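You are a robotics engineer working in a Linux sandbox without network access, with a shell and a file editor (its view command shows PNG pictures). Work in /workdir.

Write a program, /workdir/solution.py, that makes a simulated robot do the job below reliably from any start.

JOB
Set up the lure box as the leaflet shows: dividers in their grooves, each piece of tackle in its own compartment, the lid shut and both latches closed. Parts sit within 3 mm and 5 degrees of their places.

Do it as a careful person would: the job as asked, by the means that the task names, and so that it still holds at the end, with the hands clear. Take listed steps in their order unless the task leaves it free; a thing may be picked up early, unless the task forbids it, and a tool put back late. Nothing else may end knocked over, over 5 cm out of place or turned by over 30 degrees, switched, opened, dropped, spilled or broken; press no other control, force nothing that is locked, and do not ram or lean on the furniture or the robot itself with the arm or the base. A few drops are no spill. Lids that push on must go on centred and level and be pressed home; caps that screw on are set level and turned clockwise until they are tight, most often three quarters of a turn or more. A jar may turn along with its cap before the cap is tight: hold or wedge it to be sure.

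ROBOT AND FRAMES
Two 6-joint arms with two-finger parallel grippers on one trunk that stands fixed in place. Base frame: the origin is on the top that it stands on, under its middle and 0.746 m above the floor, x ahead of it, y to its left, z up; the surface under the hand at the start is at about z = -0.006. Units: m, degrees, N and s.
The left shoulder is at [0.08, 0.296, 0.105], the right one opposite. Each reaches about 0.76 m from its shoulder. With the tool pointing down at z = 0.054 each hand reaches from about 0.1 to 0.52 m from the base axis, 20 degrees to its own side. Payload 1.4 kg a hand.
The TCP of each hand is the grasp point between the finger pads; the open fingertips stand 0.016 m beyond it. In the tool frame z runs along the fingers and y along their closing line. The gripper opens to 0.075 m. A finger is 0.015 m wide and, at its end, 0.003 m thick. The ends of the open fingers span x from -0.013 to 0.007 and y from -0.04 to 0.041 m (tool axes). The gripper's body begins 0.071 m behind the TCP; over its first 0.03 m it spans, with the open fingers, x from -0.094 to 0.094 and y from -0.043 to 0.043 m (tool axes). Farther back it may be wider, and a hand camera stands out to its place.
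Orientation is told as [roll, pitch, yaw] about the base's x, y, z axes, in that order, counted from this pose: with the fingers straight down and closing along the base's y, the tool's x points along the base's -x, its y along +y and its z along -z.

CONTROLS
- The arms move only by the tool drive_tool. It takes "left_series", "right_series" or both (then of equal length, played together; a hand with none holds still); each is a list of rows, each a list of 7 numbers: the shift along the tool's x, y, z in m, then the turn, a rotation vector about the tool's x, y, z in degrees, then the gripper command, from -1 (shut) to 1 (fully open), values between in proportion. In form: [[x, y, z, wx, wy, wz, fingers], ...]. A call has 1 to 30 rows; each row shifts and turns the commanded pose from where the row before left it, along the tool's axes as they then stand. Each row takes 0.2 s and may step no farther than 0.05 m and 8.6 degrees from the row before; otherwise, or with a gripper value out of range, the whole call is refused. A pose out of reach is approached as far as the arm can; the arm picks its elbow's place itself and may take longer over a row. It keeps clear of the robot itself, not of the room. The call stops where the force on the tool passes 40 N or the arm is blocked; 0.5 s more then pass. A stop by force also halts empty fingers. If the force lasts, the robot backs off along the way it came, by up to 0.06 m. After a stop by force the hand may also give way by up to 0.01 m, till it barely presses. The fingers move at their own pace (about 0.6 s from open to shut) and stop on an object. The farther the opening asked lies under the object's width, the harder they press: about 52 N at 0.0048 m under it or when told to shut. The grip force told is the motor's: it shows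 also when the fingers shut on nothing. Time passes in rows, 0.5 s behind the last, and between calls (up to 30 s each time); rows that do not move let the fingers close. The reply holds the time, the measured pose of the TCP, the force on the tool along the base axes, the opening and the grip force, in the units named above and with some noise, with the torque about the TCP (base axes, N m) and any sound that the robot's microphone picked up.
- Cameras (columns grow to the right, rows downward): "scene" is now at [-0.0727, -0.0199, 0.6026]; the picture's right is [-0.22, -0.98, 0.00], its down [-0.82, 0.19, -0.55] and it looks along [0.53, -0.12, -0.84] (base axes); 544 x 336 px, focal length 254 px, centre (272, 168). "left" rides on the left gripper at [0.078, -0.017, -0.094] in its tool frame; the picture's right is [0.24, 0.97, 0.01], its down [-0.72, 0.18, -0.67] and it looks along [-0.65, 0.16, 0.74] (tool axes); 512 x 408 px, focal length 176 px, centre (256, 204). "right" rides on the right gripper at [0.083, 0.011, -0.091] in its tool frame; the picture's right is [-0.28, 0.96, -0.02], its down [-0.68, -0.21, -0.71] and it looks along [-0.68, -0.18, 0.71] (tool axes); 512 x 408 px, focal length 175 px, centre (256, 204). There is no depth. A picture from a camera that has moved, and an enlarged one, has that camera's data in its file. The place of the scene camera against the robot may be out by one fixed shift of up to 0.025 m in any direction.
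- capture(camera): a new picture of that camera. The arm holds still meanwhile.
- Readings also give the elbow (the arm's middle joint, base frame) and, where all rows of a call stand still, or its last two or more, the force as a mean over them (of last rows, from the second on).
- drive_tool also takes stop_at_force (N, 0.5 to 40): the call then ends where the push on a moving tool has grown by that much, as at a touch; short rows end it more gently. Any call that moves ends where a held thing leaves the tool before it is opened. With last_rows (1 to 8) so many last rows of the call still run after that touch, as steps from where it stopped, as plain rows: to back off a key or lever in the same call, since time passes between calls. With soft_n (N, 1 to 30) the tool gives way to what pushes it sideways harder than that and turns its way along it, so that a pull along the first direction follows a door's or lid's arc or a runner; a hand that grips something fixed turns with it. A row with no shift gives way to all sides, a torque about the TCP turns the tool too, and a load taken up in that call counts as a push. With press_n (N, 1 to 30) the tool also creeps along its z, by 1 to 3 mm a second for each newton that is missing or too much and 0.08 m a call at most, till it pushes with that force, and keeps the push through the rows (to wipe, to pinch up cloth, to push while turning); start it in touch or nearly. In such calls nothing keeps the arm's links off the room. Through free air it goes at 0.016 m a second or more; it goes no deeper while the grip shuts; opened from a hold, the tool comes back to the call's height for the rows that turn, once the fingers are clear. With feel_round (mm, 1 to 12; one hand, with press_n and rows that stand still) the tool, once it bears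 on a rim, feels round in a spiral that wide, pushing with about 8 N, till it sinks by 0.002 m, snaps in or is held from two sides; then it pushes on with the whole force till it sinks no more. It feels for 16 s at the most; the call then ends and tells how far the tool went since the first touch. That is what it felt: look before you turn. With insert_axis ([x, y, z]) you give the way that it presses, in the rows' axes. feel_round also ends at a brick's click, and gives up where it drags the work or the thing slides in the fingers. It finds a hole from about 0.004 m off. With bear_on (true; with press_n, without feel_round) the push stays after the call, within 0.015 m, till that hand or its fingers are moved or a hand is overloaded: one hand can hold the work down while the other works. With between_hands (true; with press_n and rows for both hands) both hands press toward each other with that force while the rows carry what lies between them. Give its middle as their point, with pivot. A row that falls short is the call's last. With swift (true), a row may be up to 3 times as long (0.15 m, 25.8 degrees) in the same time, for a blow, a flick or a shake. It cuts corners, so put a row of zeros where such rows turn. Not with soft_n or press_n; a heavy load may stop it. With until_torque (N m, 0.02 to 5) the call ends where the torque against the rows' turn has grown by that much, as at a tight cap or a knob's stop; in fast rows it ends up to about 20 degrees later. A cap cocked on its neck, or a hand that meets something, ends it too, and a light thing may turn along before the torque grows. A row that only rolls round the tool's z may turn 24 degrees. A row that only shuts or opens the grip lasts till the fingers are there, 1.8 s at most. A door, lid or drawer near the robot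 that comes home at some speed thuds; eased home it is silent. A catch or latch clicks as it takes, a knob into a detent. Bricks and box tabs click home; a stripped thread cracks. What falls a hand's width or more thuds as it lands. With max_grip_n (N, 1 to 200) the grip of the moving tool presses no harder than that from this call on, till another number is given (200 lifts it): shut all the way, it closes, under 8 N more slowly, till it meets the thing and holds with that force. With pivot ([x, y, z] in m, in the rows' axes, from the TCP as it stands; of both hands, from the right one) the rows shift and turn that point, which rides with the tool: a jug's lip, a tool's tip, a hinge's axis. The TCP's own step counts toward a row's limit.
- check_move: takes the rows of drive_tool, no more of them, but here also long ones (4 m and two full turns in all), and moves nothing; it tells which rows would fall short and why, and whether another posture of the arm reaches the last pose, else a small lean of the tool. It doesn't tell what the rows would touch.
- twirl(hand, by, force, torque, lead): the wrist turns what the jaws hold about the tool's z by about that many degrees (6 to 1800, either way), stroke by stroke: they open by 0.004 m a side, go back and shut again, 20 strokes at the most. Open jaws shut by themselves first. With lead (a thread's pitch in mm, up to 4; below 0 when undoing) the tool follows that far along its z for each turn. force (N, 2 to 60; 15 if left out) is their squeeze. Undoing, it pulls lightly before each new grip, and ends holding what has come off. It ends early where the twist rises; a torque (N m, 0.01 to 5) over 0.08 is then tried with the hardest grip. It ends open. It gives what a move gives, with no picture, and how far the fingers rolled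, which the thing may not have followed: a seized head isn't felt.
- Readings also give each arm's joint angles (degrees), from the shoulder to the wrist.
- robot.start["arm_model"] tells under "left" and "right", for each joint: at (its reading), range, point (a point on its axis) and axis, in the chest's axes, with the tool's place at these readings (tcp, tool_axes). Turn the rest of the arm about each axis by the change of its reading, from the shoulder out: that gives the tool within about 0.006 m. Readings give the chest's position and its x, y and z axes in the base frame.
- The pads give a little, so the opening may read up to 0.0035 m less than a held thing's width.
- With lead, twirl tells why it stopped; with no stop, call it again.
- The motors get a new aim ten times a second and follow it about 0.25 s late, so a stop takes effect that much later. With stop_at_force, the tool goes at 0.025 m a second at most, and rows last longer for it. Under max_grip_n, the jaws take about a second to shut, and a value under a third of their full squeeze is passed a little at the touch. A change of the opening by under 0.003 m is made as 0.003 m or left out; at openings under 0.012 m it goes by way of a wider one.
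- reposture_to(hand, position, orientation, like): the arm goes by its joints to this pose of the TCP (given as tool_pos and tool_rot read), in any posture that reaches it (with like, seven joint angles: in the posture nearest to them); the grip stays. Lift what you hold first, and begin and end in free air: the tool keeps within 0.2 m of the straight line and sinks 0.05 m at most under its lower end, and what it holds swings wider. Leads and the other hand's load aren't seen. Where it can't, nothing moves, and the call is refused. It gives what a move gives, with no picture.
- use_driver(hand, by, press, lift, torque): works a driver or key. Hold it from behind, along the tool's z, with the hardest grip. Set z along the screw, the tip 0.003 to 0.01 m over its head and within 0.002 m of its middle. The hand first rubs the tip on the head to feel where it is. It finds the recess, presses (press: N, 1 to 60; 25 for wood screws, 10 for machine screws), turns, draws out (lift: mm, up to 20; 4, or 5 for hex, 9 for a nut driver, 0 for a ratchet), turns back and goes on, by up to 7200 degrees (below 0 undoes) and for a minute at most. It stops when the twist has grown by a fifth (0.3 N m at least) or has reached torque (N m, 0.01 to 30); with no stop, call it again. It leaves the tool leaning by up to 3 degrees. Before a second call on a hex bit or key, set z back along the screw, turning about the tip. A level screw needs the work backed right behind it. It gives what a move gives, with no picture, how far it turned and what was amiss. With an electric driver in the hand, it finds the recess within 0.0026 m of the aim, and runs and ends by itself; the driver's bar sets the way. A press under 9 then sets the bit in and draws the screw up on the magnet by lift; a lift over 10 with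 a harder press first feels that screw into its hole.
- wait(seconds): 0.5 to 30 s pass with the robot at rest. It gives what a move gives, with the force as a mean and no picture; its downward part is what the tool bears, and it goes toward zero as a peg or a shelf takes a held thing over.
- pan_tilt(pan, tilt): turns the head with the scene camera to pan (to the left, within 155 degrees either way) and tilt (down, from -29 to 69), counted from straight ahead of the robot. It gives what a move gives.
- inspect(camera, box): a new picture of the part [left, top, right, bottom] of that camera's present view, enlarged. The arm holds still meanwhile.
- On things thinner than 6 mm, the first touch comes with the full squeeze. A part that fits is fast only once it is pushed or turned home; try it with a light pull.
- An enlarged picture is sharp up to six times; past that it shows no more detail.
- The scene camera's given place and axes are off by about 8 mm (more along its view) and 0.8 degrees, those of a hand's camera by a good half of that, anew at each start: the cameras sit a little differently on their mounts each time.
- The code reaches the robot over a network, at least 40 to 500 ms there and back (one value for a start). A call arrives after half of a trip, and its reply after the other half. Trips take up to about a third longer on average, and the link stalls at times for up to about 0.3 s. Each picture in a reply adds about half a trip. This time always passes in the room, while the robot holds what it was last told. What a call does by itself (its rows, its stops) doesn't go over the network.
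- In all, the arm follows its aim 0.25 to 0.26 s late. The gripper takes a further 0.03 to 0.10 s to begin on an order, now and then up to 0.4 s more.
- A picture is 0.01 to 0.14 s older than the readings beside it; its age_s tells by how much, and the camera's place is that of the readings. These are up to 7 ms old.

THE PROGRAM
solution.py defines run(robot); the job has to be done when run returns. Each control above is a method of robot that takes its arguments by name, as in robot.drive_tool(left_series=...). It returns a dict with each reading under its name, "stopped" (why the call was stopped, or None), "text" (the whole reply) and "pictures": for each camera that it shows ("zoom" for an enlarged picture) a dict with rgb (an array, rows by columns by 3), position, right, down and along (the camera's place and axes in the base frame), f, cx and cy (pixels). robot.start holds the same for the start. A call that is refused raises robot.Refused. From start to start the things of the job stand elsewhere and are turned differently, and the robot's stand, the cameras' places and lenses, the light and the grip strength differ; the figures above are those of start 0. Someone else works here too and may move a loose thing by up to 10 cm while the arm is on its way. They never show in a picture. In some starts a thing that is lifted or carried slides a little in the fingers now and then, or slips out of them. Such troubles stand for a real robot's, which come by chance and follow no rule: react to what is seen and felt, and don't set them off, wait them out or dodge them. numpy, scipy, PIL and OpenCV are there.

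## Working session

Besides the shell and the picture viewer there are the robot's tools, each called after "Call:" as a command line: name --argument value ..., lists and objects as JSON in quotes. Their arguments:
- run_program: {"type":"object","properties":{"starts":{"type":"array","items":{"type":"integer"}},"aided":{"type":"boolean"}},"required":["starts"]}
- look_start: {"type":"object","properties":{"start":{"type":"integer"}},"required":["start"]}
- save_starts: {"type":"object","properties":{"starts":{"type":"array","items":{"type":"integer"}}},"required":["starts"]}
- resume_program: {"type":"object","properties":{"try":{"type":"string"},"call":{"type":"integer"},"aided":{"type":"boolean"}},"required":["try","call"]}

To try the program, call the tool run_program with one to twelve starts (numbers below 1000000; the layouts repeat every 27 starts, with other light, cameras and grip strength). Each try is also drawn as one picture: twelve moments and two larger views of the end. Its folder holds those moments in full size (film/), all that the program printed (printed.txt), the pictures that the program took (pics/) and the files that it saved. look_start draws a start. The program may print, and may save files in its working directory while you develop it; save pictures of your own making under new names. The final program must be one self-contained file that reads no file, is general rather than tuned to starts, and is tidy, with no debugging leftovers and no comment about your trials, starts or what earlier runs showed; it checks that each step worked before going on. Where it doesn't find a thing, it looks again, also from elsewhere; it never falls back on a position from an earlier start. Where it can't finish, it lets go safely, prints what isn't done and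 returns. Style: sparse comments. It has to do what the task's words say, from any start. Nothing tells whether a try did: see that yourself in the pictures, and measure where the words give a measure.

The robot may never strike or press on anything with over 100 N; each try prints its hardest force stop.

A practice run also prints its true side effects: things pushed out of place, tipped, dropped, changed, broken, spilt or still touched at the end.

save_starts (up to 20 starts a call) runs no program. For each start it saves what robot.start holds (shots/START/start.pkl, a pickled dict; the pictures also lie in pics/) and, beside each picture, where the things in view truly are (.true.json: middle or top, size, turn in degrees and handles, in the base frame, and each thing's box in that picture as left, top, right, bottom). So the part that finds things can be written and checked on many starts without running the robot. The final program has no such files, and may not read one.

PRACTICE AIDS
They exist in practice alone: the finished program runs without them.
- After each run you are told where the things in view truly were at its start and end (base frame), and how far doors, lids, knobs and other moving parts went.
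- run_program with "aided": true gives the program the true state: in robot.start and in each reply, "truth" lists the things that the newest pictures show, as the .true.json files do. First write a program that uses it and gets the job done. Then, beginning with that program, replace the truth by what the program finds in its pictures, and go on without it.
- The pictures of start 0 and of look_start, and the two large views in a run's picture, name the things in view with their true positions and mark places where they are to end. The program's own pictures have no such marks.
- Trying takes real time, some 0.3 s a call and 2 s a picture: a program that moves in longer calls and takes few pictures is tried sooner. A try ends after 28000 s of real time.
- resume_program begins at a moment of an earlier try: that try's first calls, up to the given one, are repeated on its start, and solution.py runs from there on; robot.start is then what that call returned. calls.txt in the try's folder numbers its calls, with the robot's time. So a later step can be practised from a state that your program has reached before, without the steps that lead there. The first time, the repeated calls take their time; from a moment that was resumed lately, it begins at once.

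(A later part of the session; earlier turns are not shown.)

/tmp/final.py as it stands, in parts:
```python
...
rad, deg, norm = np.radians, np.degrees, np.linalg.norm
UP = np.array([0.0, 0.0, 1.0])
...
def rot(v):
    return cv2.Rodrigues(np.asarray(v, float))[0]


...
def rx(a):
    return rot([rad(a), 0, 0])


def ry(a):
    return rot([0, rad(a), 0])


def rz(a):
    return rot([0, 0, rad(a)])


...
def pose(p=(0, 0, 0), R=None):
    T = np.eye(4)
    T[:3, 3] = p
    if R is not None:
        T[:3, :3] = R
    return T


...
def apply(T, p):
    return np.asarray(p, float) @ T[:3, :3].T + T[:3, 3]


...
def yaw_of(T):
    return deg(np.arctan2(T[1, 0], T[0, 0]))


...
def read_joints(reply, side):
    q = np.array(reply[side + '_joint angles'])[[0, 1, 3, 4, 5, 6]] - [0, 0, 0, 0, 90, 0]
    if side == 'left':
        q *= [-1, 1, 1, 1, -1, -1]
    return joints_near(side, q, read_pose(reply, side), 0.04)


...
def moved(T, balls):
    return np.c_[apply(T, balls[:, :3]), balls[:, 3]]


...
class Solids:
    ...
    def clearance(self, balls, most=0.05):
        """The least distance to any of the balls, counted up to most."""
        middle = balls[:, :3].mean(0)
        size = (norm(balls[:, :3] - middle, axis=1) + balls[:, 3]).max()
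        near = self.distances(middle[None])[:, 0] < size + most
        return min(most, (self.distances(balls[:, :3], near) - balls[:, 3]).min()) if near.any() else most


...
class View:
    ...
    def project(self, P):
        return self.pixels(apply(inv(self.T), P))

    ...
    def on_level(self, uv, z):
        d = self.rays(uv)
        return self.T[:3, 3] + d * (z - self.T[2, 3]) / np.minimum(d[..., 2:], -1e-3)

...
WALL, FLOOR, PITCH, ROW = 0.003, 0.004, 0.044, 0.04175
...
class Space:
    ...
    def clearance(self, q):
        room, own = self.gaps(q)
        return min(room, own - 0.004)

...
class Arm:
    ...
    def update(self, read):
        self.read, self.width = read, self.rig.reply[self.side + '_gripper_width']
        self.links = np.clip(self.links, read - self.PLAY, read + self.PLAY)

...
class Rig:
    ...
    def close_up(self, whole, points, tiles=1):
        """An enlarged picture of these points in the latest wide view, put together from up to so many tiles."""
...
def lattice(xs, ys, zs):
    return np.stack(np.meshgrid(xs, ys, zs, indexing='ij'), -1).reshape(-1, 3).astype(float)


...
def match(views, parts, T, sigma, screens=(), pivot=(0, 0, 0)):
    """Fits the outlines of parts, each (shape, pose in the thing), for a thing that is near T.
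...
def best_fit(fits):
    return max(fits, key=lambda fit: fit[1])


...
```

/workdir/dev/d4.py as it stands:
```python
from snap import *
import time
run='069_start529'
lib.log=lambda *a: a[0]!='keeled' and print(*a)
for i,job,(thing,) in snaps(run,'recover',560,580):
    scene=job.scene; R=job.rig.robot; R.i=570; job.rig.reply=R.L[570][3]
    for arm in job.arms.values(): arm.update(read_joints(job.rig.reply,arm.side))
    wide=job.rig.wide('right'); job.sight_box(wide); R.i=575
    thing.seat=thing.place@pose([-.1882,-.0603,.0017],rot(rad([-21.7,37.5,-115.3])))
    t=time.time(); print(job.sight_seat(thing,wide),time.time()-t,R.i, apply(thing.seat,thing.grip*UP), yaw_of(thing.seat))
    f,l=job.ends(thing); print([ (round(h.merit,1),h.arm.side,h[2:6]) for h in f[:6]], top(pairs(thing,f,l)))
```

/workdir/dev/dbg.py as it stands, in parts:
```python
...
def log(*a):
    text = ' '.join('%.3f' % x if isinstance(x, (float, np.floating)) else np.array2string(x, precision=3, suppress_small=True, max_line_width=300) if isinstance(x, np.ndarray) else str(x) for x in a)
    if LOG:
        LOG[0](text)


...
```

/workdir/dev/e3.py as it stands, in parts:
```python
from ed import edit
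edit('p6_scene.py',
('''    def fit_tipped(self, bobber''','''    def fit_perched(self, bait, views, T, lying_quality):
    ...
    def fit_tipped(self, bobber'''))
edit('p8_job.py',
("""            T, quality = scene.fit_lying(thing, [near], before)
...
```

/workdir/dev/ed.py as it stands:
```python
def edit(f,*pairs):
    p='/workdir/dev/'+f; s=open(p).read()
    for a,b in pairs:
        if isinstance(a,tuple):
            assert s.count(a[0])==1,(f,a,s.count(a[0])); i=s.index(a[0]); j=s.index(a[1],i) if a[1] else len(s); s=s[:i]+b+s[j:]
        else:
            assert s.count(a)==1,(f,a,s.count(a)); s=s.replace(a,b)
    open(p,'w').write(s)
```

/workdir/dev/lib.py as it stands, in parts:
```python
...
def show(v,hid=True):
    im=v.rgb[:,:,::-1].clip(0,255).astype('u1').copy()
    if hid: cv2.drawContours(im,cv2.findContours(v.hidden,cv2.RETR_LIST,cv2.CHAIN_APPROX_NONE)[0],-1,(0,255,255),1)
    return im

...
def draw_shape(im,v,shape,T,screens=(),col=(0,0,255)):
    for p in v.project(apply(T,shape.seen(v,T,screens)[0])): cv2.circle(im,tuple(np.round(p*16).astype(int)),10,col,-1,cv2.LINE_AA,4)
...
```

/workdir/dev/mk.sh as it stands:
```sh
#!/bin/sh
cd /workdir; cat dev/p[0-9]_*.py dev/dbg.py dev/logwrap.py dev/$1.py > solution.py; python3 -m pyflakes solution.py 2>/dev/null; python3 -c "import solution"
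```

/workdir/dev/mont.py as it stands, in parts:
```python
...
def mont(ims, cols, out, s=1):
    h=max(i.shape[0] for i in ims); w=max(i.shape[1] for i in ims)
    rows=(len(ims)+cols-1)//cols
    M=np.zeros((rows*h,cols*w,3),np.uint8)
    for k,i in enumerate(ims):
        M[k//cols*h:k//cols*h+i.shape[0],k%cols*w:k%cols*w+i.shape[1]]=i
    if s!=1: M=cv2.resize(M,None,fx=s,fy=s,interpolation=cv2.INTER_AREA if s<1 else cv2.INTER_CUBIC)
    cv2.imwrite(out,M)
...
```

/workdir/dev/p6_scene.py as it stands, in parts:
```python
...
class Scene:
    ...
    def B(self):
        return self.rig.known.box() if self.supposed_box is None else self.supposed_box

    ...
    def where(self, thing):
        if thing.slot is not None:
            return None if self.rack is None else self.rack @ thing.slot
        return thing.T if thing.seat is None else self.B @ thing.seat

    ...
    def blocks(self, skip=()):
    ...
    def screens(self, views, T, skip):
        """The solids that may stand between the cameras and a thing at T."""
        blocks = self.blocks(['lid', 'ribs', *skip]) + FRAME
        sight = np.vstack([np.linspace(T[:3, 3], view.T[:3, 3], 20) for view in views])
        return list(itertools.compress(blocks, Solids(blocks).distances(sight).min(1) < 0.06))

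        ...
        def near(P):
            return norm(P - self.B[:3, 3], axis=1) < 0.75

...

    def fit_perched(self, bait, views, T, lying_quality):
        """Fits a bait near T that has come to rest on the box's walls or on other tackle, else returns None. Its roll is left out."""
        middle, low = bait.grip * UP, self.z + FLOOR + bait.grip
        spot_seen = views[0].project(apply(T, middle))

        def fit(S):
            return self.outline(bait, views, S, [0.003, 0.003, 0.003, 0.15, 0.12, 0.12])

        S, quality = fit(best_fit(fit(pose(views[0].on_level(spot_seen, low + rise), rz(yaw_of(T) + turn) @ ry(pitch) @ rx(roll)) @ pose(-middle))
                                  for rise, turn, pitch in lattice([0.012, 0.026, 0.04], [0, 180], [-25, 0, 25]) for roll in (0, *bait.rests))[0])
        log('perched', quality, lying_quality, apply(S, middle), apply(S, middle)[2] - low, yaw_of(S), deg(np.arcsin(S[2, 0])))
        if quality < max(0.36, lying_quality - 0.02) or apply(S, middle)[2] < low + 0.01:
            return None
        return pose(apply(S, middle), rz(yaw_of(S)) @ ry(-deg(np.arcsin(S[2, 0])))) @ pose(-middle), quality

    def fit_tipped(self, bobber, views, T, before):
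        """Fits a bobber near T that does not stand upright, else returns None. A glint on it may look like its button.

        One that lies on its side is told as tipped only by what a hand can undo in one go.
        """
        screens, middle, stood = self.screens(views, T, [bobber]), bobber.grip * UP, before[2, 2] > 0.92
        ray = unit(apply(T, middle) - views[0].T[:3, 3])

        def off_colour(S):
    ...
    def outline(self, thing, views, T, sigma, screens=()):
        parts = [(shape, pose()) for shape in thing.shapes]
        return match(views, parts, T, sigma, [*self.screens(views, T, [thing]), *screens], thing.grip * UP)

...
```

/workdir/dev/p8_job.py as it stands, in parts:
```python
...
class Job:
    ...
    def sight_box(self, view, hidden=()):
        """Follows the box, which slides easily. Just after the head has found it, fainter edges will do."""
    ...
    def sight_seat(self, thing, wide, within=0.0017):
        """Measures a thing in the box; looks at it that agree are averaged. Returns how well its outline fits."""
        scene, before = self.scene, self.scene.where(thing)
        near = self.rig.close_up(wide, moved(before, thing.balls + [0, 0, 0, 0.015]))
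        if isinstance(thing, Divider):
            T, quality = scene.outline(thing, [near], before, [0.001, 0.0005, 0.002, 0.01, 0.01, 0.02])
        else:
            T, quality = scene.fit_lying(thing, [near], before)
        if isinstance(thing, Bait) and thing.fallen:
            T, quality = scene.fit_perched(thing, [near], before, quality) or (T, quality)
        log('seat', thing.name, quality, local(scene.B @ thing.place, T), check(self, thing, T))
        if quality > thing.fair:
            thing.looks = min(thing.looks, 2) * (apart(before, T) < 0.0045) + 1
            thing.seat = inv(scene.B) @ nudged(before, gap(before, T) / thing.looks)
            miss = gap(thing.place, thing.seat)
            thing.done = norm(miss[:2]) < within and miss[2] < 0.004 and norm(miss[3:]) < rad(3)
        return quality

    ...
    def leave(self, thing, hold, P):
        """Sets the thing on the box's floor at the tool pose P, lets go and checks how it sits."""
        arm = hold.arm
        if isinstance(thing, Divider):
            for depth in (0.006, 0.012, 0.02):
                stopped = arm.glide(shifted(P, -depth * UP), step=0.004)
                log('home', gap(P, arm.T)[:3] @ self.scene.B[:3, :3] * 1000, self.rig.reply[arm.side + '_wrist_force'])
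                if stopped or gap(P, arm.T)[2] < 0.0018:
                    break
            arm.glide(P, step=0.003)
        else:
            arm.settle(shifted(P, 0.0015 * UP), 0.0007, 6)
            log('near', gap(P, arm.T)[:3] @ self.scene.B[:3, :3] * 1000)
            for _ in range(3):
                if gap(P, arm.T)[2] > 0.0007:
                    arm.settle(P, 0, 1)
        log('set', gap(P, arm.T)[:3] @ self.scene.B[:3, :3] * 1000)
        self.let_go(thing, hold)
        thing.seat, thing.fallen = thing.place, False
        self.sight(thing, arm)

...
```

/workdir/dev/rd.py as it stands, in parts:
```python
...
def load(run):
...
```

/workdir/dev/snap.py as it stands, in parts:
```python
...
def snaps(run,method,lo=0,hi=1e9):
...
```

```bash
cd /workdir/dev; cat > d5.py <<'E'
from snap import *
import time
run='069_start529'
for i,job,(thing,) in snaps(run,'recover',560,580):
    scene=job.scene; R=job.rig.robot; R.i=570; job.rig.reply=R.L[570][3]
    for arm in job.arms.values(): arm.update(read_joints(job.rig.reply,arm.side))
    wide=job.rig.wide('right'); job.sight_box(wide); R.i=575
    thing.seat=thing.place@pose([-.1882,-.0603,.0017],rot(rad([-21.7,37.5,-115.3])))
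    T=scene.where(thing); near=job.rig.close_up(wide, moved(T, thing.balls + [0, 0, 0, 0.015])); m=thing.grip*UP
    print(scene.B[:3,3],near.T[:3,3]); ims=[]
    px=near.project(apply(T,m))
    for rise in np.arange(0,0.045,0.006):
        f=[scene.outline(thing,[near],pose(near.on_level(px,scene.z+FLOOR+0.009+rise),rz(yaw_of(T))@ry(p)@rx(r))@pose(-m),[.002,.001,.001,.15,.12,.12]) for p in(0,20) for r in (-98,-130)]
        S,q=best_fit(f); print(round(rise,3),apply(S,m).round(4),round(q,3),round(yaw_of(S)),deg(np.arcsin(S[2,0])).round(),deg(np.arctan2(S[2,1],S[2,2])).round())
        im=show(near)
        for s in thing.shapes: draw_shape(im,near,s,S,scene.screens([near],S,[thing]),(0,255,0))
        ims.append(im)
    mont(ims,'/tmp/a.png') if 0 else cv2.imwrite('/tmp/a.png',np.vstack([np.hstack([x[100:300,60:400] for x in ims[k:k+4]]) for k in (0,4)]))
E
timeout 570 python3 d5.py 2>&1 | tail
```

```text
[ 0.3163 -0.1209  0.0025] [ 0.3225 -0.2584  0.2647]
0.0 [ 0.2545 -0.0474  0.0156] 0.545 -180 2.0 -99.0
0.006 [ 0.2567 -0.0519  0.022 ] 0.39 176 -0.0 -92.0
0.012 [ 0.2591 -0.0574  0.028 ] 0.408 172 -5.0 -112.0
0.018 [ 0.261  -0.063   0.0336] 0.447 174 -9.0 -120.0
0.024 [ 0.2625 -0.0681  0.0391] 0.469 173 -10.0 -118.0
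0.03 [ 0.2645 -0.0738  0.0451] 0.44 170 -12.0 -114.0
0.036 [ 0.2662 -0.0785  0.0507] 0.447 169 -14.0 -115.0
0.042 [ 0.2679 -0.0836  0.0566] 0.421 169 -16.0 -116.0
```

View /tmp/a.png

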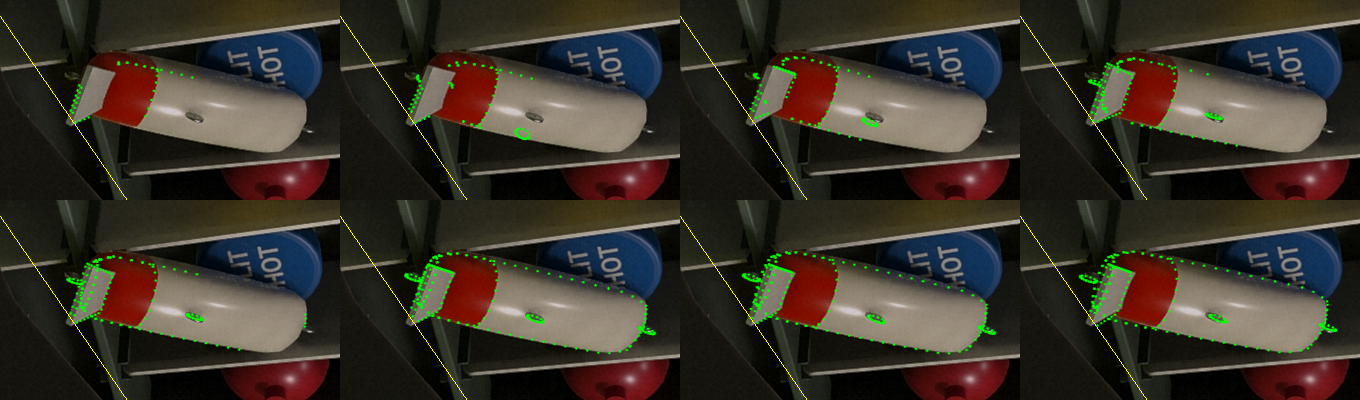

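```bash
cd /workdir/dev; cat > e4.py <<'E'
from ed import edit
edit('p6_scene.py',
(('    def fit_perched(','    def fit_tipped('),'''    def fit_perched(self, bait, views, before, lying):
        """Fits a bait that may have come to rest on the box's walls or on other tackle; lying is its fit on the floor.

        Such a bait is told as not rolled, so that the fingers close across it.
        """
        middle, low, parts = bait.grip * UP, self.z + FLOOR + bait.grip, [(shape, pose()) for shape in bait.shapes]
        pixel = views[0].project(apply(before, middle))

        def fit(S):
            return match(views, parts, S, [0.003, 0.003, 0.003, 0.15, 0.12, 0.12], (), middle)

        fits = [fit(pose(views[0].on_level(pixel, low + rise), rz(yaw_of(before) + turn) @ ry(pitch) @ rx(roll)) @ pose(-middle))
                for rise, turn, pitch in lattice([0.012, 0.026, 0.04], [0, 180], [-25, 0, 25]) for roll in (0, *bait.rests)]
        S, quality = fit(best_fit(fits)[0])
        has_room = Solids(self.blocks([bait])).clearance(moved(lying[0], bait.balls)) > -0.005
        log('perched', quality, lying[1], has_room, apply(S, middle), apply(S, middle)[2] - low, yaw_of(S), deg(np.arcsin(S[2, 0])))
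        if quality < max(0.33, lying[1] * has_room) + 0.03 or apply(S, middle)[2] < low + 0.01:
            return lying
        return pose(apply(S, middle), rz(yaw_of(S)) @ ry(-deg(np.arcsin(S[2, 0])))) @ pose(-middle), quality

'''))
edit('p8_job.py',("scene.fit_perched(thing, [near], before, quality) or (T, quality)","scene.fit_perched(thing, [near], before, (T, quality))"))
E
python3 e4.py; timeout 570 python3 d4.py 2>&1 | tail
```

```text
box right 0.5488230543703323 0.5494155474194254 [ 0.3  0.8 -0.   0.   0.   0.1]
perched 0.43940748367894783 0.5254112061790063 False [ 0.2669 -0.0807  0.0531] 0.03759078928090276 168.6826381109827 -14.569048152080446
seat white crankbait 0.43940748367894783 [-147.2  -66.    37.9   16.3    7.9 -127.8] 
0.43940748367894783 26.256404161453247 576 [-0.0584 -0.0255  0.0506] -128.64946595877768
[(np.float64(14.0), 'right', (0, 0, 0, 0)), (np.float64(14.0), 'right', (0, 0, 0, 180)), (np.float64(14.0), 'left', (0, 0, 0, 180)), (np.float64(13.7), 'right', (-8, 0, 0, 180)), (np.float64(13.7), 'left', (-8, 0, 0, 180)), (np.float64(13.6), 'right', (10, 0, 0, 0))] 16.8
```

```bash
cd /workdir/dev; sed -i 's/thing.seat, thing.fallen = thing.place, False/thing.seat = thing.place/' p8_job.py; python3 - <<'E'
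import pickle,numpy as np,json,glob
L=pickle.load(open('/workdir/dev/layouts.pkl','rb'))
print(type(L), list(L)[:40] if isinstance(L,dict) else len(L))
for f in glob.glob('/workdir/shots/28/pics/*.true.json'):
    d=json.load(open(f)); print(f, type(d), str(d)[:300])
E
grep " found \|rack \[" ../runs/068_start514/out.txt | awk '$NF>0.4' | cut -c1-100 | tail -22; cat cs.py | head -30; cat sim.py | head -60
```

```text
<class 'dict'> [0, 1, 2, 3, 4, 5, 6, 7, 8, 9, 10, 11, 12, 13, 14, 15, 16, 17, 18, 19, 20, 21, 22, 23, 24, 25, 26, 27, 28, 40, 54, 55, 108, 109, 110, 111, 112, 113, 114, 115]
/workdir/shots/28/pics/000_scene.true.json <class 'dict'> {'time_s': 0.0, 'things': [{'name': 'lure box', 'centre': [0.31, -0.555, 0.019], 'size': [0.27, 0.177, 0.045], 'yaw': -171.0, 'tilt': 0, 'foot_top_z': [-0.004, 0.041], 'box': [236, 94, 325, 156]}, {'name': 'divider', 'centre': [0.153, -0.711, 0.022], 'size': [0.003, 0.079, 0.039], 'yaw': -74.0, 'til
/workdir/shots/28/pics/000_right.true.json <class 'dict'> {'time_s': 0.0, 'things': [{'name': 'lure box', 'centre': [0.31, -0.555, 0.019], 'size': [0.27, 0.177, 0.045], 'yaw': -171.0, 'tilt': 0, 'foot_top_z': [-0.004, 0.041], 'box': [0, 30, 152, 231]}, {'name': 'divider', 'centre': [0.153, -0.711, 0.022], 'size': [0.003, 0.079, 0.039], 'yaw': -74.0, 'tilt'
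/workdir/shots/28/pics/000_left.true.json <class 'dict'> {'time_s': 0.0, 'things': [{'name': 'lure box', 'centre': [0.31, -0.555, 0.019], 'size': [0.27, 0.177, 0.045], 'yaw': -171.0, 'tilt': 0, 'foot_top_z': [-0.004, 0.041]}, {'name': 'divider', 'centre': [0.153, -0.711, 0.022], 'size': [0.003, 0.079, 0.039], 'yaw': -74.0, 'tilt': 3, 'foot_top_z': [0.002,
72 112 found yellow bobber [ 0.353 -0.802 -0.005] 0.000 0.767 0.439
89 191 found red bobber [ 0.433 -0.939 -0.005] 0.000 0.417 0.564
89 191 found yellow bobber [ 0.348 -0.799 -0.005] 0.000 0.390 0.441
89 191 rack [ 0.178 -0.795 -0.005] 106.304 0.388 False 0.720 20
141 327 rack [ 0.183 -0.797 -0.005] 107.085 0.516 False 0.706 18
175 393 rack [ 0.18  -0.798 -0.005] 107.051 0.649 False 0.782 20
187 425 found red bobber [ 0.442 -0.942 -0.005] 0.000 0.336 0.520
187 425 rack [ 0.108 -0.699 -0.005] 107.644 0.608 False 0.643 20
189 437 found red bobber [ 0.442 -0.942 -0.005] 0.000 0.464 0.452
189 437 found swivel tub [ 0.283 -1.008 -0.005] 0.000 0.886 0.636
189 437 rack [ 0.107 -0.697 -0.005] 107.534 0.521 False 0.697 18
215 486 rack [ 0.108 -0.696 -0.005] 107.822 0.511 False 0.604 19
239 532 found yellow bobber [ 0.356 -0.8   -0.005] 0.000 0.411 0.501
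239 532 rack [ 0.108 -0.697 -0.005] 107.868 0.510 False 0.777 18
274 592 found swivel tub [ 0.279 -1.007 -0.005] 0.000 0.662 0.468
274 592 rack [ 0.106 -0.698 -0.005] 107.926 0.561 False 0.266 19
282 611 rack [ 0.109 -0.673 -0.005] 108.580 0.531 False 0.254 19
284 621 rack [ 0.108 -0.672 -0.005] 108.600 0.523 False 0.553 19
452 893 found yellow bobber [ 0.355 -0.799 -0.005] 0.000 0.361 0.491
452 893 rack [ 0.108 -0.673 -0.005] 109.148 0.612 False 0.336 19
462 923 found red bobber [ 0.485 -0.976 -0.005] 0.000 0.457 0.431
462 923 rack [ 0.171 -0.814 -0.005] 107.185 0.529 False 0.309 20
from lib import *
import os
S=sorted(int(s) for s in os.listdir('/workdir/shots'))
G={}
for s in S:
    T=truth.things(s); t=[t for t in T if t['name']=='lure box']
    if not t: print('nobox',s,s%27); continue
    k=np.r_[t[0]['centre'][:2],t[0]['yaw']]
    for g in G.setdefault(s%27,[]):
        if norm(g[0][:2]-k[:2])<.03 and abs(wrap(g[0][2]-k[2],360))<8: g[1].append(s); break
    else: G[s%27].append((k,[s]))
for l in sorted(G):
    print(l,' | '.join('%.2f %.2f %d: %s'%(*k,len(v) if len(v)>3 else v) for k,v in G[l]))
"""sim.py seed[,seed..] start... : the planner alone, with teleports. Seeds > 0 add noise and moved things."""
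from snap import *
import time
def load_job(n):
    b,pic,T,hidden,white,lenses=pickle.load(open('sims/%s.pkl'%n,'rb')); job=Un(io.BytesIO(b)).load(); fresh={t.name:t for t in tackle_list()}
    for t in job.scene.tackle: t.__dict__.update(fresh[t.name].__dict__)
    v=View(pic,T); v.hidden,v.white=hidden,white; job.overview=v; job.rig.lenses=lenses; job.begun=set()
    for a in job.arms.values(): a.shunned=[]
    for t in job.scene.tackle:
        if t.T is not None and t.T[2,2]<.99: t.T=pose([*apply(t.T,t.grip*UP)[:2],job.scene.z])
    return job
class SArm(Arm):
    def put(s,q):
        for _ in range(3): s.links=s.links+q-s.q
    def follow(s,way,step=0,**o):
        s.width=s.opening or s.width
        for a,b in zip([s.q]+way,way):
            for q in np.linspace(a,b,6)[1:]:
                if guard_gap(s.side,q-s.errors)<0: s.shunned.append(q); s.rig.ev.append('BARRED'); return BARRED
        if way: s.put(way[-1])
    def settle(s,T,*a): return norm(gap(s.T,T)[:3])
    def press(s,*a): pass
    def anchor(s): s.adrift=False
    def set_fingers(s,o,force=None): s.opening=o; s.width=o or s.rig.wanted.width
class Sim(Job):
    def face(s,*a): pass
    def calibrate(s,arm):
        s.rig.ev.append('cal'+arm.side)
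        if len(s.viewpoints(arm,s.box_outline(),60))<4: s.rig.able.remove(arm); raise Trouble('no view')
        arm.calibrated=True
    def look_over(s):
        if not s.held: s.park()
        return s.overview
    def check_seats(s,t): return True
    def sight(s,thing,arm):
        s.rig.wanted=thing; sc=s.scene; r=s.rng
        if thing.seat is not None: thing.done=not isinstance(thing,Handle); return
        if not s.fuzz: return
        if thing.slot is not None:
            if not isinstance(thing,Handle) and not hasattr(thing,'seen'): thing.seen=1; thing.slot=thing.slot@pose([0,r.normal()*.003,0])
        elif not hasattr(thing,'seen'):
            thing.seen=1; thing.T=nudged(thing.T,[*r.normal(size=2)*.002,0,0,0,0])
            if r.random()<.12:
                P,room=sc.free_spots(s.overview); P=P[norm(P-thing.T[:3,3],axis=1)<.1]
                if len(P): thing.T=pose(P[r.integers(len(P))],thing.T[:3,:3]@rz(r.normal()*15*(not thing.alike))); s.rig.ev.append('(moved)')
    def sight_held(s,*a): return True
    def set_down(s,*a): s.rig.ev.append('stop'); return Job.set_down(s,*a)
    def begin(s,stroke,styles,opening,skip):
        found=strokes(s.scene,stroke,styles,opening,skip)
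        if not found: raise Trouble('no arm reaches it')
        m,arm,style=found[0]; s.use(arm); arm.opening=arm.width=opening; poses=stroke(s.scene.B,*style); s.go(arm,poses[0])
        if m<2: s.rig.ev.append('%s:%.0f'%(stroke.__name__[:5],m))
        return arm,poses
    def shut_lid(s):
        arm,poses=s.begin(lid_stroke,lid_styles(),CAGE,['lid',*LATCHES])
        if arm.glide(*poses[1:]): return False
        s.scene.lid=0; return True
    def close_latch(s,x,p):
        arm,poses=s.begin(latch_stroke,latch_styles(x),0,['lid',x])
        if arm.glide(*poses[1:]): return False
```

```bash
cd /workdir; sh dev/mk.sh r10
```

```text
(no output)
```

Call:
run_program --starts '[529,534,535,536,537,538,539,540,541,542]'

```text
start 529: the program ran to its end; ended at 1398 s after 742 calls; force stops 0; side effects: none; picture: runs/070_start529/film.png
truly, at the start (base frame, m): lure box middle [0.314, -0.123, 0.022], turned -63.0 degrees; divider middle [0.227, -0.36, 0.025], turned -88.0 degrees; divider middle [0.242, -0.393, 0.025], turned -88.0 degrees; divider middle [0.244, -0.427, 0.025], turned -88.0 degrees; divider middle [0.245, -0.461, 0.025], turned -88.0 degrees; divider middle [0.262, -0.494, 0.025], turned -89.0 degrees; divider middle [0.247, -0.529, 0.025], turned -88.0 degrees; round bobber middle [0.044, -0.085, 0.016], turned -6.0 degrees; split shot tub middle [0.389, -0.494, 0.013], turned -177.0 degrees; round bobber middle [0.189, -0.185, 0.016], turned -149.0 degrees; swivel tub middle [0.436, -0.277, 0.013], turned 96.0 degrees; leader spool middle [0.52, -0.49, 0.008], turned -42.0 degrees; small crankbait middle [0.165, 0.09, 0.008], turned -20.0 degrees; small crankbait middle [0.275, 0.15, 0.008], turned 28.0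 degrees; small crankbait middle [0.063, 0.14, 0.008], turned -164.0 degrees; divider block middle [0.244, -0.443, 0.008], turned -88.0 degrees
truly, at the end (base frame, m): lure box middle [0.315, -0.122, 0.022], turned -63.0 degrees; divider middle [0.241, -0.062, 0.023], turned -63.0 degrees; divider middle [0.261, -0.101, 0.023], turned -63.0 degrees; divider middle [0.281, -0.14, 0.023], turned -63.0 degrees; divider middle [0.375, -0.141, 0.023], turned -63.0 degrees; divider middle [0.335, -0.062, 0.023], turned -63.0 degrees; divider middle [0.301, -0.179, 0.023], turned -63.0 degrees; round bobber middle [0.23, -0.043, 0.02], turned -22.0 degrees; split shot tub middle [0.25, -0.081, 0.017], turned -59.0 degrees; round bobber middle [0.271, -0.122, 0.02], turned 148.0 degrees; swivel tub middle [0.291, -0.158, 0.017], turned 33.0 degrees; leader spool middle [0.322, -0.217, 0.012], turned -15.0 degrees; small crankbait middle [0.312, -0.025, 0.012], turned -63.0 degrees; small crankbait middle [0.354, -0.103, 0.012], turned -62.0 degrees; small crankbait middle [0.394, -0.181, 0.012], turned -62.0 degrees; pine post middle [-0.119, -0.832, 0.016], turned -141.0 degrees
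truly, parts that move: right lure box latch turns from 0 (shut) to 70 (open) degrees: 70 at the start, -0 to 70 on the way, -0 at the end; lure box lid turns from 0 (shut) to 130 (open) degrees: 130 at the start, -0 to 130 on the way, -0 at the end; left lure box latch turns from 0 (shut) to 70 (open) degrees: 70 at the start, -0 to 70 on the way, -0 at the end
END 1470 203 353

start 534: the program ran to its end; ended at 1152 s after 701 calls; force stops 0; side effects: none; picture: runs/070_start534/film.png
truly, at the start (base frame, m): lure box middle [0.358, -0.223, 0.016], turned -54.0 degrees; divider middle [0.317, -0.46, 0.019], turned -54.0 degrees; divider middle [0.337, -0.487, 0.019], turned -54.0 degrees; divider middle [0.357, -0.515, 0.019], turned -54.0 degrees; divider middle [0.376, -0.543, 0.019], turned -54.0 degrees; divider middle [0.396, -0.57, 0.019], turned -54.0 degrees; divider middle [0.416, -0.598, 0.019], turned -54.0 degrees; round bobber middle [0.506, -0.331, 0.011], turned 104.0 degrees; split shot tub middle [0.543, -0.603, 0.008], turned -98.0 degrees; round bobber middle [0.267, -0.414, 0.011], turned -139.0 degrees; swivel tub middle [0.533, -0.486, 0.008], turned 105.0 degrees; leader spool middle [0.211, -0.284, 0.003], turned 175.0 degrees; small crankbait middle [0.401, -0.036, 0.003], turned -35.0 degrees; small crankbait middle [0.211, -0.041, 0.003], turned -51.0 degrees; small crankbait middle [0.129, 0.05, 0.003], turned -43.0 degrees; divider block middle [0.366, -0.528, 0.003], turned -54.0 degrees
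truly, at the end (base frame, m): lure box middle [0.359, -0.221, 0.016], turned -54.0 degrees; divider middle [0.371, -0.159, 0.017], turned 126.0 degrees; divider middle [0.354, -0.28, 0.017], turned 126.0 degrees; divider middle [0.328, -0.244, 0.017], turned -54.0 degrees; divider middle [0.276, -0.172, 0.017], turned 126.0 degrees; divider middle [0.303, -0.208, 0.017], turned -54.0 degrees; divider middle [0.422, -0.23, 0.017], turned -54.0 degrees; round bobber middle [0.263, -0.154, 0.015], turned -69.0 degrees; split shot tub middle [0.288, -0.19, 0.012], turned -152.0 degrees; round bobber middle [0.317, -0.226, 0.015], turned 168.0 degrees; swivel tub middle [0.341, -0.261, 0.012], turned 51.0 degrees; leader spool middle [0.381, -0.315, 0.007], turned 151.0 degrees; small crankbait middle [0.343, -0.126, 0.007], turned -54.0 degrees; small crankbait middle [0.394, -0.196, 0.007], turned -54.0 degrees; small crankbait middle [0.447, -0.267, 0.007], turned -55.0 degrees
truly, parts that move: right lure box latch turns from 0 (shut) to 70 (open) degrees: 70 at the start, -0 to 70 on the way, -0 at the end; left lure box latch turns from 0 (shut) to 70 (open) degrees: 70 at the start, -0 to 70 on the way, -0 at the end; lure box lid turns from 0 (shut) to 130 (open) degrees: 130 at the start, 81.3 to 130 on the way, 81.3 at the end
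END 1299 181 352

start 535: the program ran to its end; ended at 1397 s after 853 calls; force stops 0; side effects: none; picture: runs/070_start535/film.png
truly, at the start (base frame, m): lure box middle [0.263, -0.281, 0.015], turned -178.0 degrees; divider middle [0.151, -0.514, 0.018], turned -95.0 degrees; divider middle [0.148, -0.548, 0.018], turned -95.0 degrees; divider middle [0.146, -0.582, 0.018], turned -95.0 degrees; divider middle [0.143, -0.616, 0.018], turned -95.0 degrees; divider middle [0.14, -0.65, 0.018], turned -95.0 degrees; divider middle [0.137, -0.684, 0.018], turned -95.0 degrees; round bobber middle [0.419, -0.395, 0.01], turned 93.0 degrees; split shot tub middle [0.459, -0.322, 0.007], turned -150.0 degrees; round bobber middle [0.359, -0.674, 0.01], turned -2.0 degrees; swivel tub middle [0.4, -0.456, 0.007], turned -127.0 degrees; leader spool middle [0.415, 0.024, 0.002], turned -170.0 degrees; small crankbait middle [0.308, -0.007, 0.002], turned -41.0 degrees; small crankbait middle [0.436, -0.133, 0.002], turned 79.0 degrees; small crankbait middle [0.225, -0.094, 0.002], turned -36.0 degrees; lead weight middle [0.369, 0.275, 0.004], turned -41.0 degrees
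truly, at the end (base frame, m): lure box middle [0.262, -0.283, 0.015], turned -179.0 degrees; divider middle [0.218, -0.328, 0.016], turned -179.0 degrees; divider middle [0.306, -0.327, 0.016], turned 1.0 degrees; divider middle [0.305, -0.243, 0.016], turned 1.0 degrees; divider middle [0.349, -0.243, 0.016], turned 1.0 degrees; divider middle [0.217, -0.245, 0.016], turned 1.0 degrees; divider middle [0.261, -0.244, 0.016], turned -179.0 degrees; round bobber middle [0.371, -0.242, 0.014], turned 139.0 degrees; split shot tub middle [0.327, -0.243, 0.011], turned -149.0 degrees; round bobber middle [0.282, -0.243, 0.014], turned -1.0 degrees; swivel tub middle [0.238, -0.245, 0.011], turned -66.0 degrees; leader spool middle [0.171, -0.245, 0.006], turned -124.0 degrees; small crankbait middle [0.348, -0.325, 0.006], turned -179.0 degrees; small crankbait middle [0.259, -0.325, 0.006], turned -180.0 degrees; small crankbait middle [0.173, -0.328, 0.006], turned -179.0 degrees; pine post middle [-0.325, -0.712, 0.01], turned -178.0 degrees
truly, parts that move: lure box lid turns from 0 (shut) to 130 (open) degrees: 130 at the start, -0 to 130 on the way, -0 at the end; left lure box latch turns from 0 (shut) to 70 (open) degrees: 70 at the start, -0 to 70 on the way, -0 at the end; right lure box latch turns from 0 (shut) to 70 (open) degrees: 70 at the start, -0 to 70 on the way, -0 at the end
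END 1590 266 262

start 536: the program ran to its end; ended at 1410 s after 865 calls; force stops 0; side effects: none; picture: runs/070_start536/film.png
truly, at the start (base frame, m): lure box middle [0.368, -0.226, 0.015], turned -53.0 degrees; divider middle [0.408, -0.439, 0.018], turned -49.0 degrees; divider middle [0.43, -0.465, 0.018], turned -49.0 degrees; divider middle [0.452, -0.491, 0.018], turned -49.0 degrees; divider middle [0.474, -0.516, 0.018], turned -49.0 degrees; divider middle [0.497, -0.542, 0.018], turned -49.0 degrees; divider middle [0.519, -0.568, 0.018], turned -49.0 degrees; round bobber middle [0.536, -0.616, 0.009], turned 16.0 degrees; split shot tub middle [0.526, -0.396, 0.006], turned -146.0 degrees; round bobber middle [0.63, -0.493, 0.009], turned 139.0 degrees; swivel tub middle [0.584, -0.36, 0.006], turned 9.0 degrees; leader spool middle [0.208, -0.322, 0.001], turned -61.0 degrees; small crankbait middle [0.185, -0.125, 0.001], turned 159.0 degrees; small crankbait middle [0.222, -0.404, 0.001], turned -137.0 degrees; small crankbait middle [0.234, 0.023, 0.001], turned 130.0 degrees; right lure box latch middle [0.332, -0.348, 0.02], turned to 70.0 degrees (shut 0.0, open 70.0)
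truly, at the end (base frame, m): lure box middle [0.37, -0.227, 0.015], turned -52.0 degrees; divider middle [0.34, -0.251, 0.016], turned -53.0 degrees; divider middle [0.286, -0.181, 0.016], turned -52.0 degrees; divider middle [0.313, -0.216, 0.016], turned 128.0 degrees; divider middle [0.367, -0.286, 0.016], turned 128.0 degrees; divider middle [0.379, -0.165, 0.016], turned -52.0 degrees; divider middle [0.433, -0.234, 0.016], turned -52.0 degrees; round bobber middle [0.272, -0.164, 0.013], turned -158.0 degrees; split shot tub middle [0.3, -0.199, 0.01], turned 161.0 degrees; round bobber middle [0.327, -0.234, 0.013], turned 116.0 degrees; swivel tub middle [0.353, -0.268, 0.01], turned -43.0 degrees; leader spool middle [0.393, -0.32, 0.005], turned -66.0 degrees; small crankbait middle [0.351, -0.131, 0.005], turned -53.0 degrees; small crankbait middle [0.405, -0.201, 0.005], turned -52.0 degrees; small crankbait middle [0.459, -0.27, 0.005], turned -52.0 degrees
truly, parts that move: right lure box latch turns from 0 (shut) to 70 (open) degrees: 70 at the start, -0 to 70 on the way, -0 at the end; left lure box latch turns from 0 (shut) to 70 (open) degrees: 70 at the start, -0 to 70 on the way, -0 at the end; lure box lid turns from 0 (shut) to 130 (open) degrees: 130 at the start, 89.2 to 130 on the way, 89.2 at the end
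Could not set the divider straight: the divider is out of reach.
END 1636 279 352

start 537: the program ran to its end; ended at 1181 s after 718 calls; force stops 0; side effects: none; picture: runs/070_start537/film.png
truly, at the start (base frame, m): lure box middle [0.26, -0.105, 0.013], turned -34.0 degrees; divider middle [0.186, -0.335, 0.016], turned -36.0 degrees; divider middle [0.214, -0.354, 0.016], turned -36.0 degrees; divider middle [0.232, -0.384, 0.016], turned -35.0 degrees; divider middle [0.269, -0.394, 0.016], turned -36.0 degrees; divider middle [0.29, -0.421, 0.016], turned -37.0 degrees; divider middle [0.324, -0.434, 0.016], turned -36.0 degrees; round bobber middle [0.5, -0.366, 0.008], turned 22.0 degrees; split shot tub middle [0.029, -0.131, 0.005], turned 86.0 degrees; round bobber middle [0.464, -0.137, 0.008], turned 154.0 degrees; swivel tub middle [0.398, -0.327, 0.005], turned 63.0 degrees; leader spool middle [0.504, -0.25, 0.0], turned -100.0 degrees; small crankbait middle [0.191, 0.209, 0.0], turned 114.0 degrees; small crankbait middle [0.166, 0.109, 0.0], turned 63.0 degrees; small crankbait middle [0.155, -0.216, 0.0], turned -26.0 degrees; right lure box latch middle [0.265, -0.232, 0.019], turned to 70.0 degrees (shut 0.0, open 70.0)
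truly, at the end (base frame, m): lure box middle [0.262, -0.104, 0.013], turned -21.0 degrees; divider middle [0.319, -0.077, 0.014], turned -21.0 degrees; divider middle [0.248, -0.139, 0.014], turned -21.0 degrees; divider middle [0.207, -0.124, 0.014], turned -21.0 degrees; divider middle [0.166, -0.109, 0.014], turned 159.0 degrees; divider middle [0.237, -0.046, 0.014], turned 159.0 degrees; divider middle [0.29, -0.155, 0.014], turned -21.0 degrees; round bobber middle [0.143, -0.1, 0.012], turned -179.0 degrees; split shot tub middle [0.187, -0.117, 0.009], turned -100.0 degrees; round bobber middle [0.228, -0.133, 0.012], turned -76.0 degrees; swivel tub middle [0.268, -0.148, 0.009], turned 42.0 degrees; leader spool middle [0.33, -0.171, 0.004], turned -137.0 degrees; small crankbait middle [0.193, -0.033, 0.004], turned -21.0 degrees; small crankbait middle [0.276, -0.063, 0.004], turned -20.0 degrees; small crankbait middle [0.36, -0.095, 0.004], turned -20.0 degrees; pine post middle [-0.067, -0.89, 0.008], turned -128.0 degrees
truly, parts that move: right lure box latch turns from 0 (shut) to 70 (open) degrees: 70 at the start, 0 to 70 on the way, -0 at the end; lure box lid turns from 0 (shut) to 130 (open) degrees: 130 at the start, 94.8 to 130 on the way, 94.8 at the end; left lure box latch turns from 0 (shut) to 70 (open) degrees: 70 at the start, -0 to 70 on the way, -0 at the end
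END 1440 264 353

start 538: the program ran to its end; ended at 1233 s after 676 calls; force stops 0; side effects: none; picture: runs/070_start538/film.png
truly, at the start (base frame, m): lure box middle [0.231, -0.065, 0.014], turned -59.0 degrees; divider middle [0.294, -0.243, 0.017], turned -55.0 degrees; divider middle [0.314, -0.271, 0.017], turned -55.0 degrees; divider middle [0.333, -0.299, 0.017], turned -55.0 degrees; divider middle [0.352, -0.327, 0.017], turned -55.0 degrees; divider middle [0.372, -0.355, 0.017], turned -55.0 degrees; divider middle [0.391, -0.383, 0.017], turned -55.0 degrees; round bobber middle [0.417, -0.213, 0.009], turned 137.0 degrees; split shot tub middle [0.141, -0.229, 0.006], turned 97.0 degrees; round bobber middle [0.325, -0.522, 0.009], turned -18.0 degrees; swivel tub middle [0.076, -0.152, 0.006], turned -110.0 degrees; leader spool middle [0.509, -0.406, 0.001], turned 12.0 degrees; small crankbait middle [0.292, 0.168, 0.001], turned 89.0 degrees; small crankbait middle [0.225, 0.277, 0.001], turned 66.0 degrees; small crankbait middle [0.144, 0.144, 0.001], turned 16.0 degrees; divider block middle [0.342, -0.312, 0.001], turned -55.0 degrees
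truly, at the end (base frame, m): lure box middle [0.234, -0.064, 0.014], turned -58.0 degrees; divider middle [0.202, -0.084, 0.015], turned -58.0 degrees; divider middle [0.295, -0.078, 0.015], turned -58.0 degrees; divider middle [0.179, -0.047, 0.015], turned -58.0 degrees; divider middle [0.225, -0.122, 0.015], turned -58.0 degrees; divider middle [0.156, -0.009, 0.015], turned -58.0 degrees; divider middle [0.249, -0.003, 0.015], turned -58.0 degrees; round bobber middle [0.143, 0.01, 0.013], turned -102.0 degrees; split shot tub middle [0.167, -0.029, 0.01], turned -141.0 degrees; round bobber middle [0.19, -0.066, 0.013], turned 104.0 degrees; swivel tub middle [0.213, -0.104, 0.01], turned -33.0 degrees; leader spool middle [0.25, -0.159, 0.005], turned -47.0 degrees; small crankbait middle [0.225, 0.032, 0.005], turned -59.0 degrees; small crankbait middle [0.27, -0.043, 0.005], turned -59.0 degrees; small crankbait middle [0.317, -0.117, 0.005], turned -58.0 degrees; pine post middle [-0.07, -0.77, 0.009], turned -158.0 degrees
truly, parts that move: lure box lid turns from 0 (shut) to 130 (open) degrees: 130 at the start, -0 to 130 on the way, -0 at the end; right lure box latch turns from 0 (shut) to 70 (open) degrees: 70 at the start, -0 to 70 on the way, -0 at the end; left lure box latch turns from 0 (shut) to 70 (open) degrees: 70 at the start, -0 to 70 on the way, -0 at the end
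END 1386 192 354

start 539: the program ran to its end; ended at 1413 s after 811 calls; force stops 0; side effects: none; picture: runs/070_start539/film.png
truly, at the start (base frame, m): lure box middle [0.343, -0.163, 0.015], turned -60.0 degrees; divider middle [0.424, -0.383, 0.018], turned -67.0 degrees; divider middle [0.437, -0.414, 0.018], turned -67.0 degrees; divider middle [0.451, -0.446, 0.018], turned -67.0 degrees; divider middle [0.464, -0.477, 0.018], turned -67.0 degrees; divider middle [0.478, -0.508, 0.018], turned -67.0 degrees; divider middle [0.491, -0.539, 0.018], turned -67.0 degrees; round bobber middle [0.133, -0.371, 0.009], turned -126.0 degrees; split shot tub middle [0.52, -0.324, 0.006], turned -77.0 degrees; round bobber middle [0.629, -0.436, 0.009], turned 57.0 degrees; swivel tub middle [0.55, -0.401, 0.006], turned -74.0 degrees; leader spool middle [0.626, -0.526, 0.001], turned 5.0 degrees; small crankbait middle [0.148, 0.004, 0.001], turned -73.0 degrees; small crankbait middle [0.243, -0.306, 0.001], turned -139.0 degrees; small crankbait middle [0.277, 0.099, 0.001], turned 117.0 degrees; right lure box latch middle [0.292, -0.279, 0.02], turned to 70.0 degrees (shut 0.0, open 70.0)
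truly, at the end (base frame, m): lure box middle [0.344, -0.164, 0.015], turned -59.0 degrees; divider middle [0.31, -0.184, 0.016], turned -59.0 degrees; divider middle [0.265, -0.108, 0.016], turned -59.0 degrees; divider middle [0.288, -0.146, 0.016], turned -59.0 degrees; divider middle [0.333, -0.221, 0.016], turned -59.0 degrees; divider middle [0.405, -0.179, 0.016], turned -59.0 degrees; divider middle [0.36, -0.103, 0.016], turned -59.0 degrees; round bobber middle [0.253, -0.089, 0.013], turned -157.0 degrees; split shot tub middle [0.277, -0.128, 0.01], turned -136.0 degrees; round bobber middle [0.298, -0.164, 0.013], turned -3.0 degrees; swivel tub middle [0.321, -0.202, 0.01], turned -133.0 degrees; leader spool middle [0.355, -0.259, 0.005], turned 82.0 degrees; small crankbait middle [0.336, -0.067, 0.005], turned -59.0 degrees; small crankbait middle [0.382, -0.143, 0.005], turned -57.0 degrees; small crankbait middle [0.426, -0.218, 0.005], turned -60.0 degrees
truly, parts that move: right lure box latch turns from 0 (shut) to 70 (open) degrees: 70 at the start, -0 to 70 on the way, -0 at the end; lure box lid turns from 0 (shut) to 130 (open) degrees: 130 at the start, 84.8 to 130 on the way, 84.8 at the end; left lure box latch turns from 0 (shut) to 70 (open) degrees: 70 at the start, -0 to 70 on the way, -0 at the end
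END 1511 183 361

start 540: the program ran to its end; ended at 1342 s after 813 calls; force stops 0; side effects: none; picture: runs/070_start540/film.png
truly, at the start (base frame, m): lure box middle [0.359, -0.044, 0.022], turned 4.0 degrees; divider middle [0.463, -0.333, 0.025], turned -30.0 degrees; divider middle [0.492, -0.35, 0.025], turned -30.0 degrees; divider middle [0.522, -0.367, 0.025], turned -30.0 degrees; divider middle [0.551, -0.384, 0.025], turned -30.0 degrees; divider middle [0.581, -0.401, 0.025], turned -30.0 degrees; divider middle [0.621, -0.397, 0.025], turned -29.0 degrees; round bobber middle [0.33, -0.441, 0.016], turned -35.0 degrees; split shot tub middle [0.531, -0.217, 0.013], turned -176.0 degrees; round bobber middle [0.707, -0.245, 0.016], turned 85.0 degrees; swivel tub middle [0.627, -0.259, 0.013], turned 138.0 degrees; leader spool middle [0.226, -0.245, 0.008], turned -155.0 degrees; small crankbait middle [0.168, 0.064, 0.008], turned -3.0 degrees; small crankbait middle [0.096, 0.1, 0.008], turned -145.0 degrees; small crankbait middle [0.101, -0.046, 0.008], turned 1.0 degrees; lure box lid middle [0.347, 0.103, 0.11], turned to 130.0 degrees (shut 0.0, open 130.0)
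truly, at the end (base frame, m): lure box middle [0.357, -0.042, 0.022], turned 3.0 degrees; divider middle [0.27, -0.086, 0.023], turned 3.0 degrees; divider middle [0.314, -0.083, 0.023], turned -177.0 degrees; divider middle [0.359, -0.081, 0.023], turned -177.0 degrees; divider middle [0.403, -0.078, 0.023], turned 3.0 degrees; divider middle [0.31, 0.0, 0.023], turned 3.0 degrees; divider middle [0.398, 0.005, 0.023], turned 3.0 degrees; round bobber middle [0.249, -0.087, 0.02], turned -32.0 degrees; split shot tub middle [0.294, -0.084, 0.017], turned -173.0 degrees; round bobber middle [0.336, -0.082, 0.02], turned 118.0 degrees; swivel tub middle [0.381, -0.079, 0.017], turned 141.0 degrees; leader spool middle [0.447, -0.076, 0.012], turned 118.0 degrees; small crankbait middle [0.267, -0.005, 0.012], turned 3.0 degrees; small crankbait middle [0.353, 0.0, 0.012], turned 2.0 degrees; small crankbait middle [0.442, 0.006, 0.012], turned 3.0 degrees; lure box lid middle [0.356, -0.04, 0.046], turned to -0.0 degrees (shut 0.0, open 130.0)
truly, parts that move: lure box lid turns from 0 (shut) to 130 (open) degrees: 130 at the start, -0 to 130 on the way, -0 at the end; left lure box latch turns from 0 (shut) to 70 (open) degrees: 70 at the start, -0 to 70 on the way, -0 at the end; right lure box latch turns from 0 (shut) to 70 (open) degrees: 70 at the start, -0 to 70 on the way, -0 at the end
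END 1443 201 354

start 541: the program ran to its end; ended at 1689 s after 953 calls; force stops 0; side effects: none; picture: runs/070_start541/film.png
truly, at the start (base frame, m): lure box middle [0.252, -0.142, 0.021], turned -126.0 degrees; divider middle [0.252, -0.363, 0.024], turned -29.0 degrees; divider middle [0.282, -0.379, 0.024], turned -29.0 degrees; divider middle [0.312, -0.395, 0.024], turned -29.0 degrees; divider middle [0.342, -0.412, 0.024], turned -29.0 degrees; divider middle [0.372, -0.428, 0.024], turned -29.0 degrees; divider middle [0.401, -0.444, 0.024], turned -29.0 degrees; round bobber middle [0.617, -0.323, 0.015], turned 142.0 degrees; split shot tub middle [0.052, 0.067, 0.012], turned -121.0 degrees; round bobber middle [0.452, -0.283, 0.015], turned -40.0 degrees; swivel tub middle [0.547, -0.48, 0.012], turned -49.0 degrees; leader spool middle [0.641, -0.27, 0.007], turned 162.0 degrees; small crankbait middle [0.253, 0.104, 0.007], turned -136.0 degrees; small crankbait middle [0.32, 0.086, 0.007], turned -124.0 degrees; small crankbait middle [0.266, 0.22, 0.007], turned -37.0 degrees; divider block middle [0.326, -0.403, 0.007], turned -29.0 degrees
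truly, at the end (base frame, m): lure box middle [0.251, -0.143, 0.021], turned -125.0 degrees; divider middle [0.22, -0.121, 0.022], turned 55.0 degrees; divider middle [0.262, -0.205, 0.022], turned -125.0 degrees; divider middle [0.314, -0.134, 0.022], turned -125.0 degrees; divider middle [0.194, -0.157, 0.022], turned 55.0 degrees; divider middle [0.245, -0.085, 0.022], turned 55.0 degrees; divider middle [0.27, -0.049, 0.022], turned 55.0 degrees; round bobber middle [0.284, -0.031, 0.019], turned 153.0 degrees; split shot tub middle [0.258, -0.069, 0.016], turned 145.0 degrees; round bobber middle [0.234, -0.103, 0.019], turned 153.0 degrees; swivel tub middle [0.207, -0.139, 0.016], turned 6.0 degrees; leader spool middle [0.169, -0.195, 0.011], turned 97.0 degrees; small crankbait middle [0.337, -0.097, 0.011], turned -125.0 degrees; small crankbait middle [0.287, -0.17, 0.011], turned -125.0 degrees; small crankbait middle [0.235, -0.241, 0.011], turned -125.0 degrees
truly, parts that move: left lure box latch turns from 0 (shut) to 70 (open) degrees: 70 at the start, 0 to 70 on the way, -0 at the end; lure box lid turns from 0 (shut) to 130 (open) degrees: 130 at the start, -0 to 130 on the way, -0 at the end; right lure box latch turns from 0 (shut) to 70 (open) degrees: 70 at the start, -0 to 70 on the way, -0 at the end
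END 1725 229 354

start 542: the program ran to its end; ended at 1174 s after 720 calls; force stops 0; side effects: none; picture: runs/070_start542/film.png
truly, at the start (base frame, m): lure box middle [0.319, -0.143, 0.017], turned -44.0 degrees; divider middle [0.421, -0.301, 0.02], turned -38.0 degrees; divider middle [0.448, -0.322, 0.02], turned -38.0 degrees; divider middle [0.475, -0.343, 0.02], turned -38.0 degrees; divider middle [0.501, -0.364, 0.02], turned -38.0 degrees; divider middle [0.528, -0.385, 0.02], turned -38.0 degrees; divider middle [0.554, -0.407, 0.02], turned -38.0 degrees; round bobber middle [0.327, -0.357, 0.012], turned 179.0 degrees; split shot tub middle [0.249, -0.25, 0.009], turned 87.0 degrees; round bobber middle [0.416, -0.532, 0.012], turned 133.0 degrees; swivel tub middle [0.114, -0.057, 0.009], turned -123.0 degrees; leader spool middle [0.53, -0.562, 0.004], turned -38.0 degrees; small crankbait middle [0.324, 0.048, 0.004], turned 139.0 degrees; small crankbait middle [0.14, 0.081, 0.004], turned -143.0 degrees; small crankbait middle [0.202, -0.329, 0.004], turned 24.0 degrees; right lure box latch middle [0.301, -0.268, 0.023], turned to 70.0 degrees (shut 0.0, open 70.0)
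truly, at the end (base frame, m): lure box middle [0.318, -0.143, 0.017], turned -44.0 degrees; divider middle [0.26, -0.14, 0.018], turned -44.0 degrees; divider middle [0.228, -0.109, 0.018], turned -44.0 degrees; divider middle [0.291, -0.171, 0.018], turned -44.0 degrees; divider middle [0.323, -0.202, 0.018], turned -44.0 degrees; divider middle [0.318, -0.08, 0.018], turned -44.0 degrees; divider middle [0.381, -0.142, 0.018], turned -44.0 degrees; round bobber middle [0.212, -0.094, 0.016], turned -45.0 degrees; split shot tub middle [0.244, -0.126, 0.013], turned 43.0 degrees; round bobber middle [0.275, -0.155, 0.016], turned -90.0 degrees; swivel tub middle [0.307, -0.187, 0.013], turned 163.0 degrees; leader spool middle [0.356, -0.232, 0.008], turned 54.0 degrees; small crankbait middle [0.287, -0.053, 0.008], turned -44.0 degrees; small crankbait middle [0.348, -0.112, 0.008], turned -45.0 degrees; small crankbait middle [0.412, -0.175, 0.008], turned -45.0 degrees
truly, parts that move: right lure box latch turns from 0 (shut) to 70 (open) degrees: 70 at the start, -0 to 70 on the way, -0 at the end; lure box lid turns from 0 (shut) to 130 (open) degrees: 130 at the start, 81.7 to 130 on the way, 81.7 at the end; left lure box latch turns from 0 (shut) to 70 (open) degrees: 70 at the start, -0 to 70 on the way, -0 at the end
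END 1302 187 353
```

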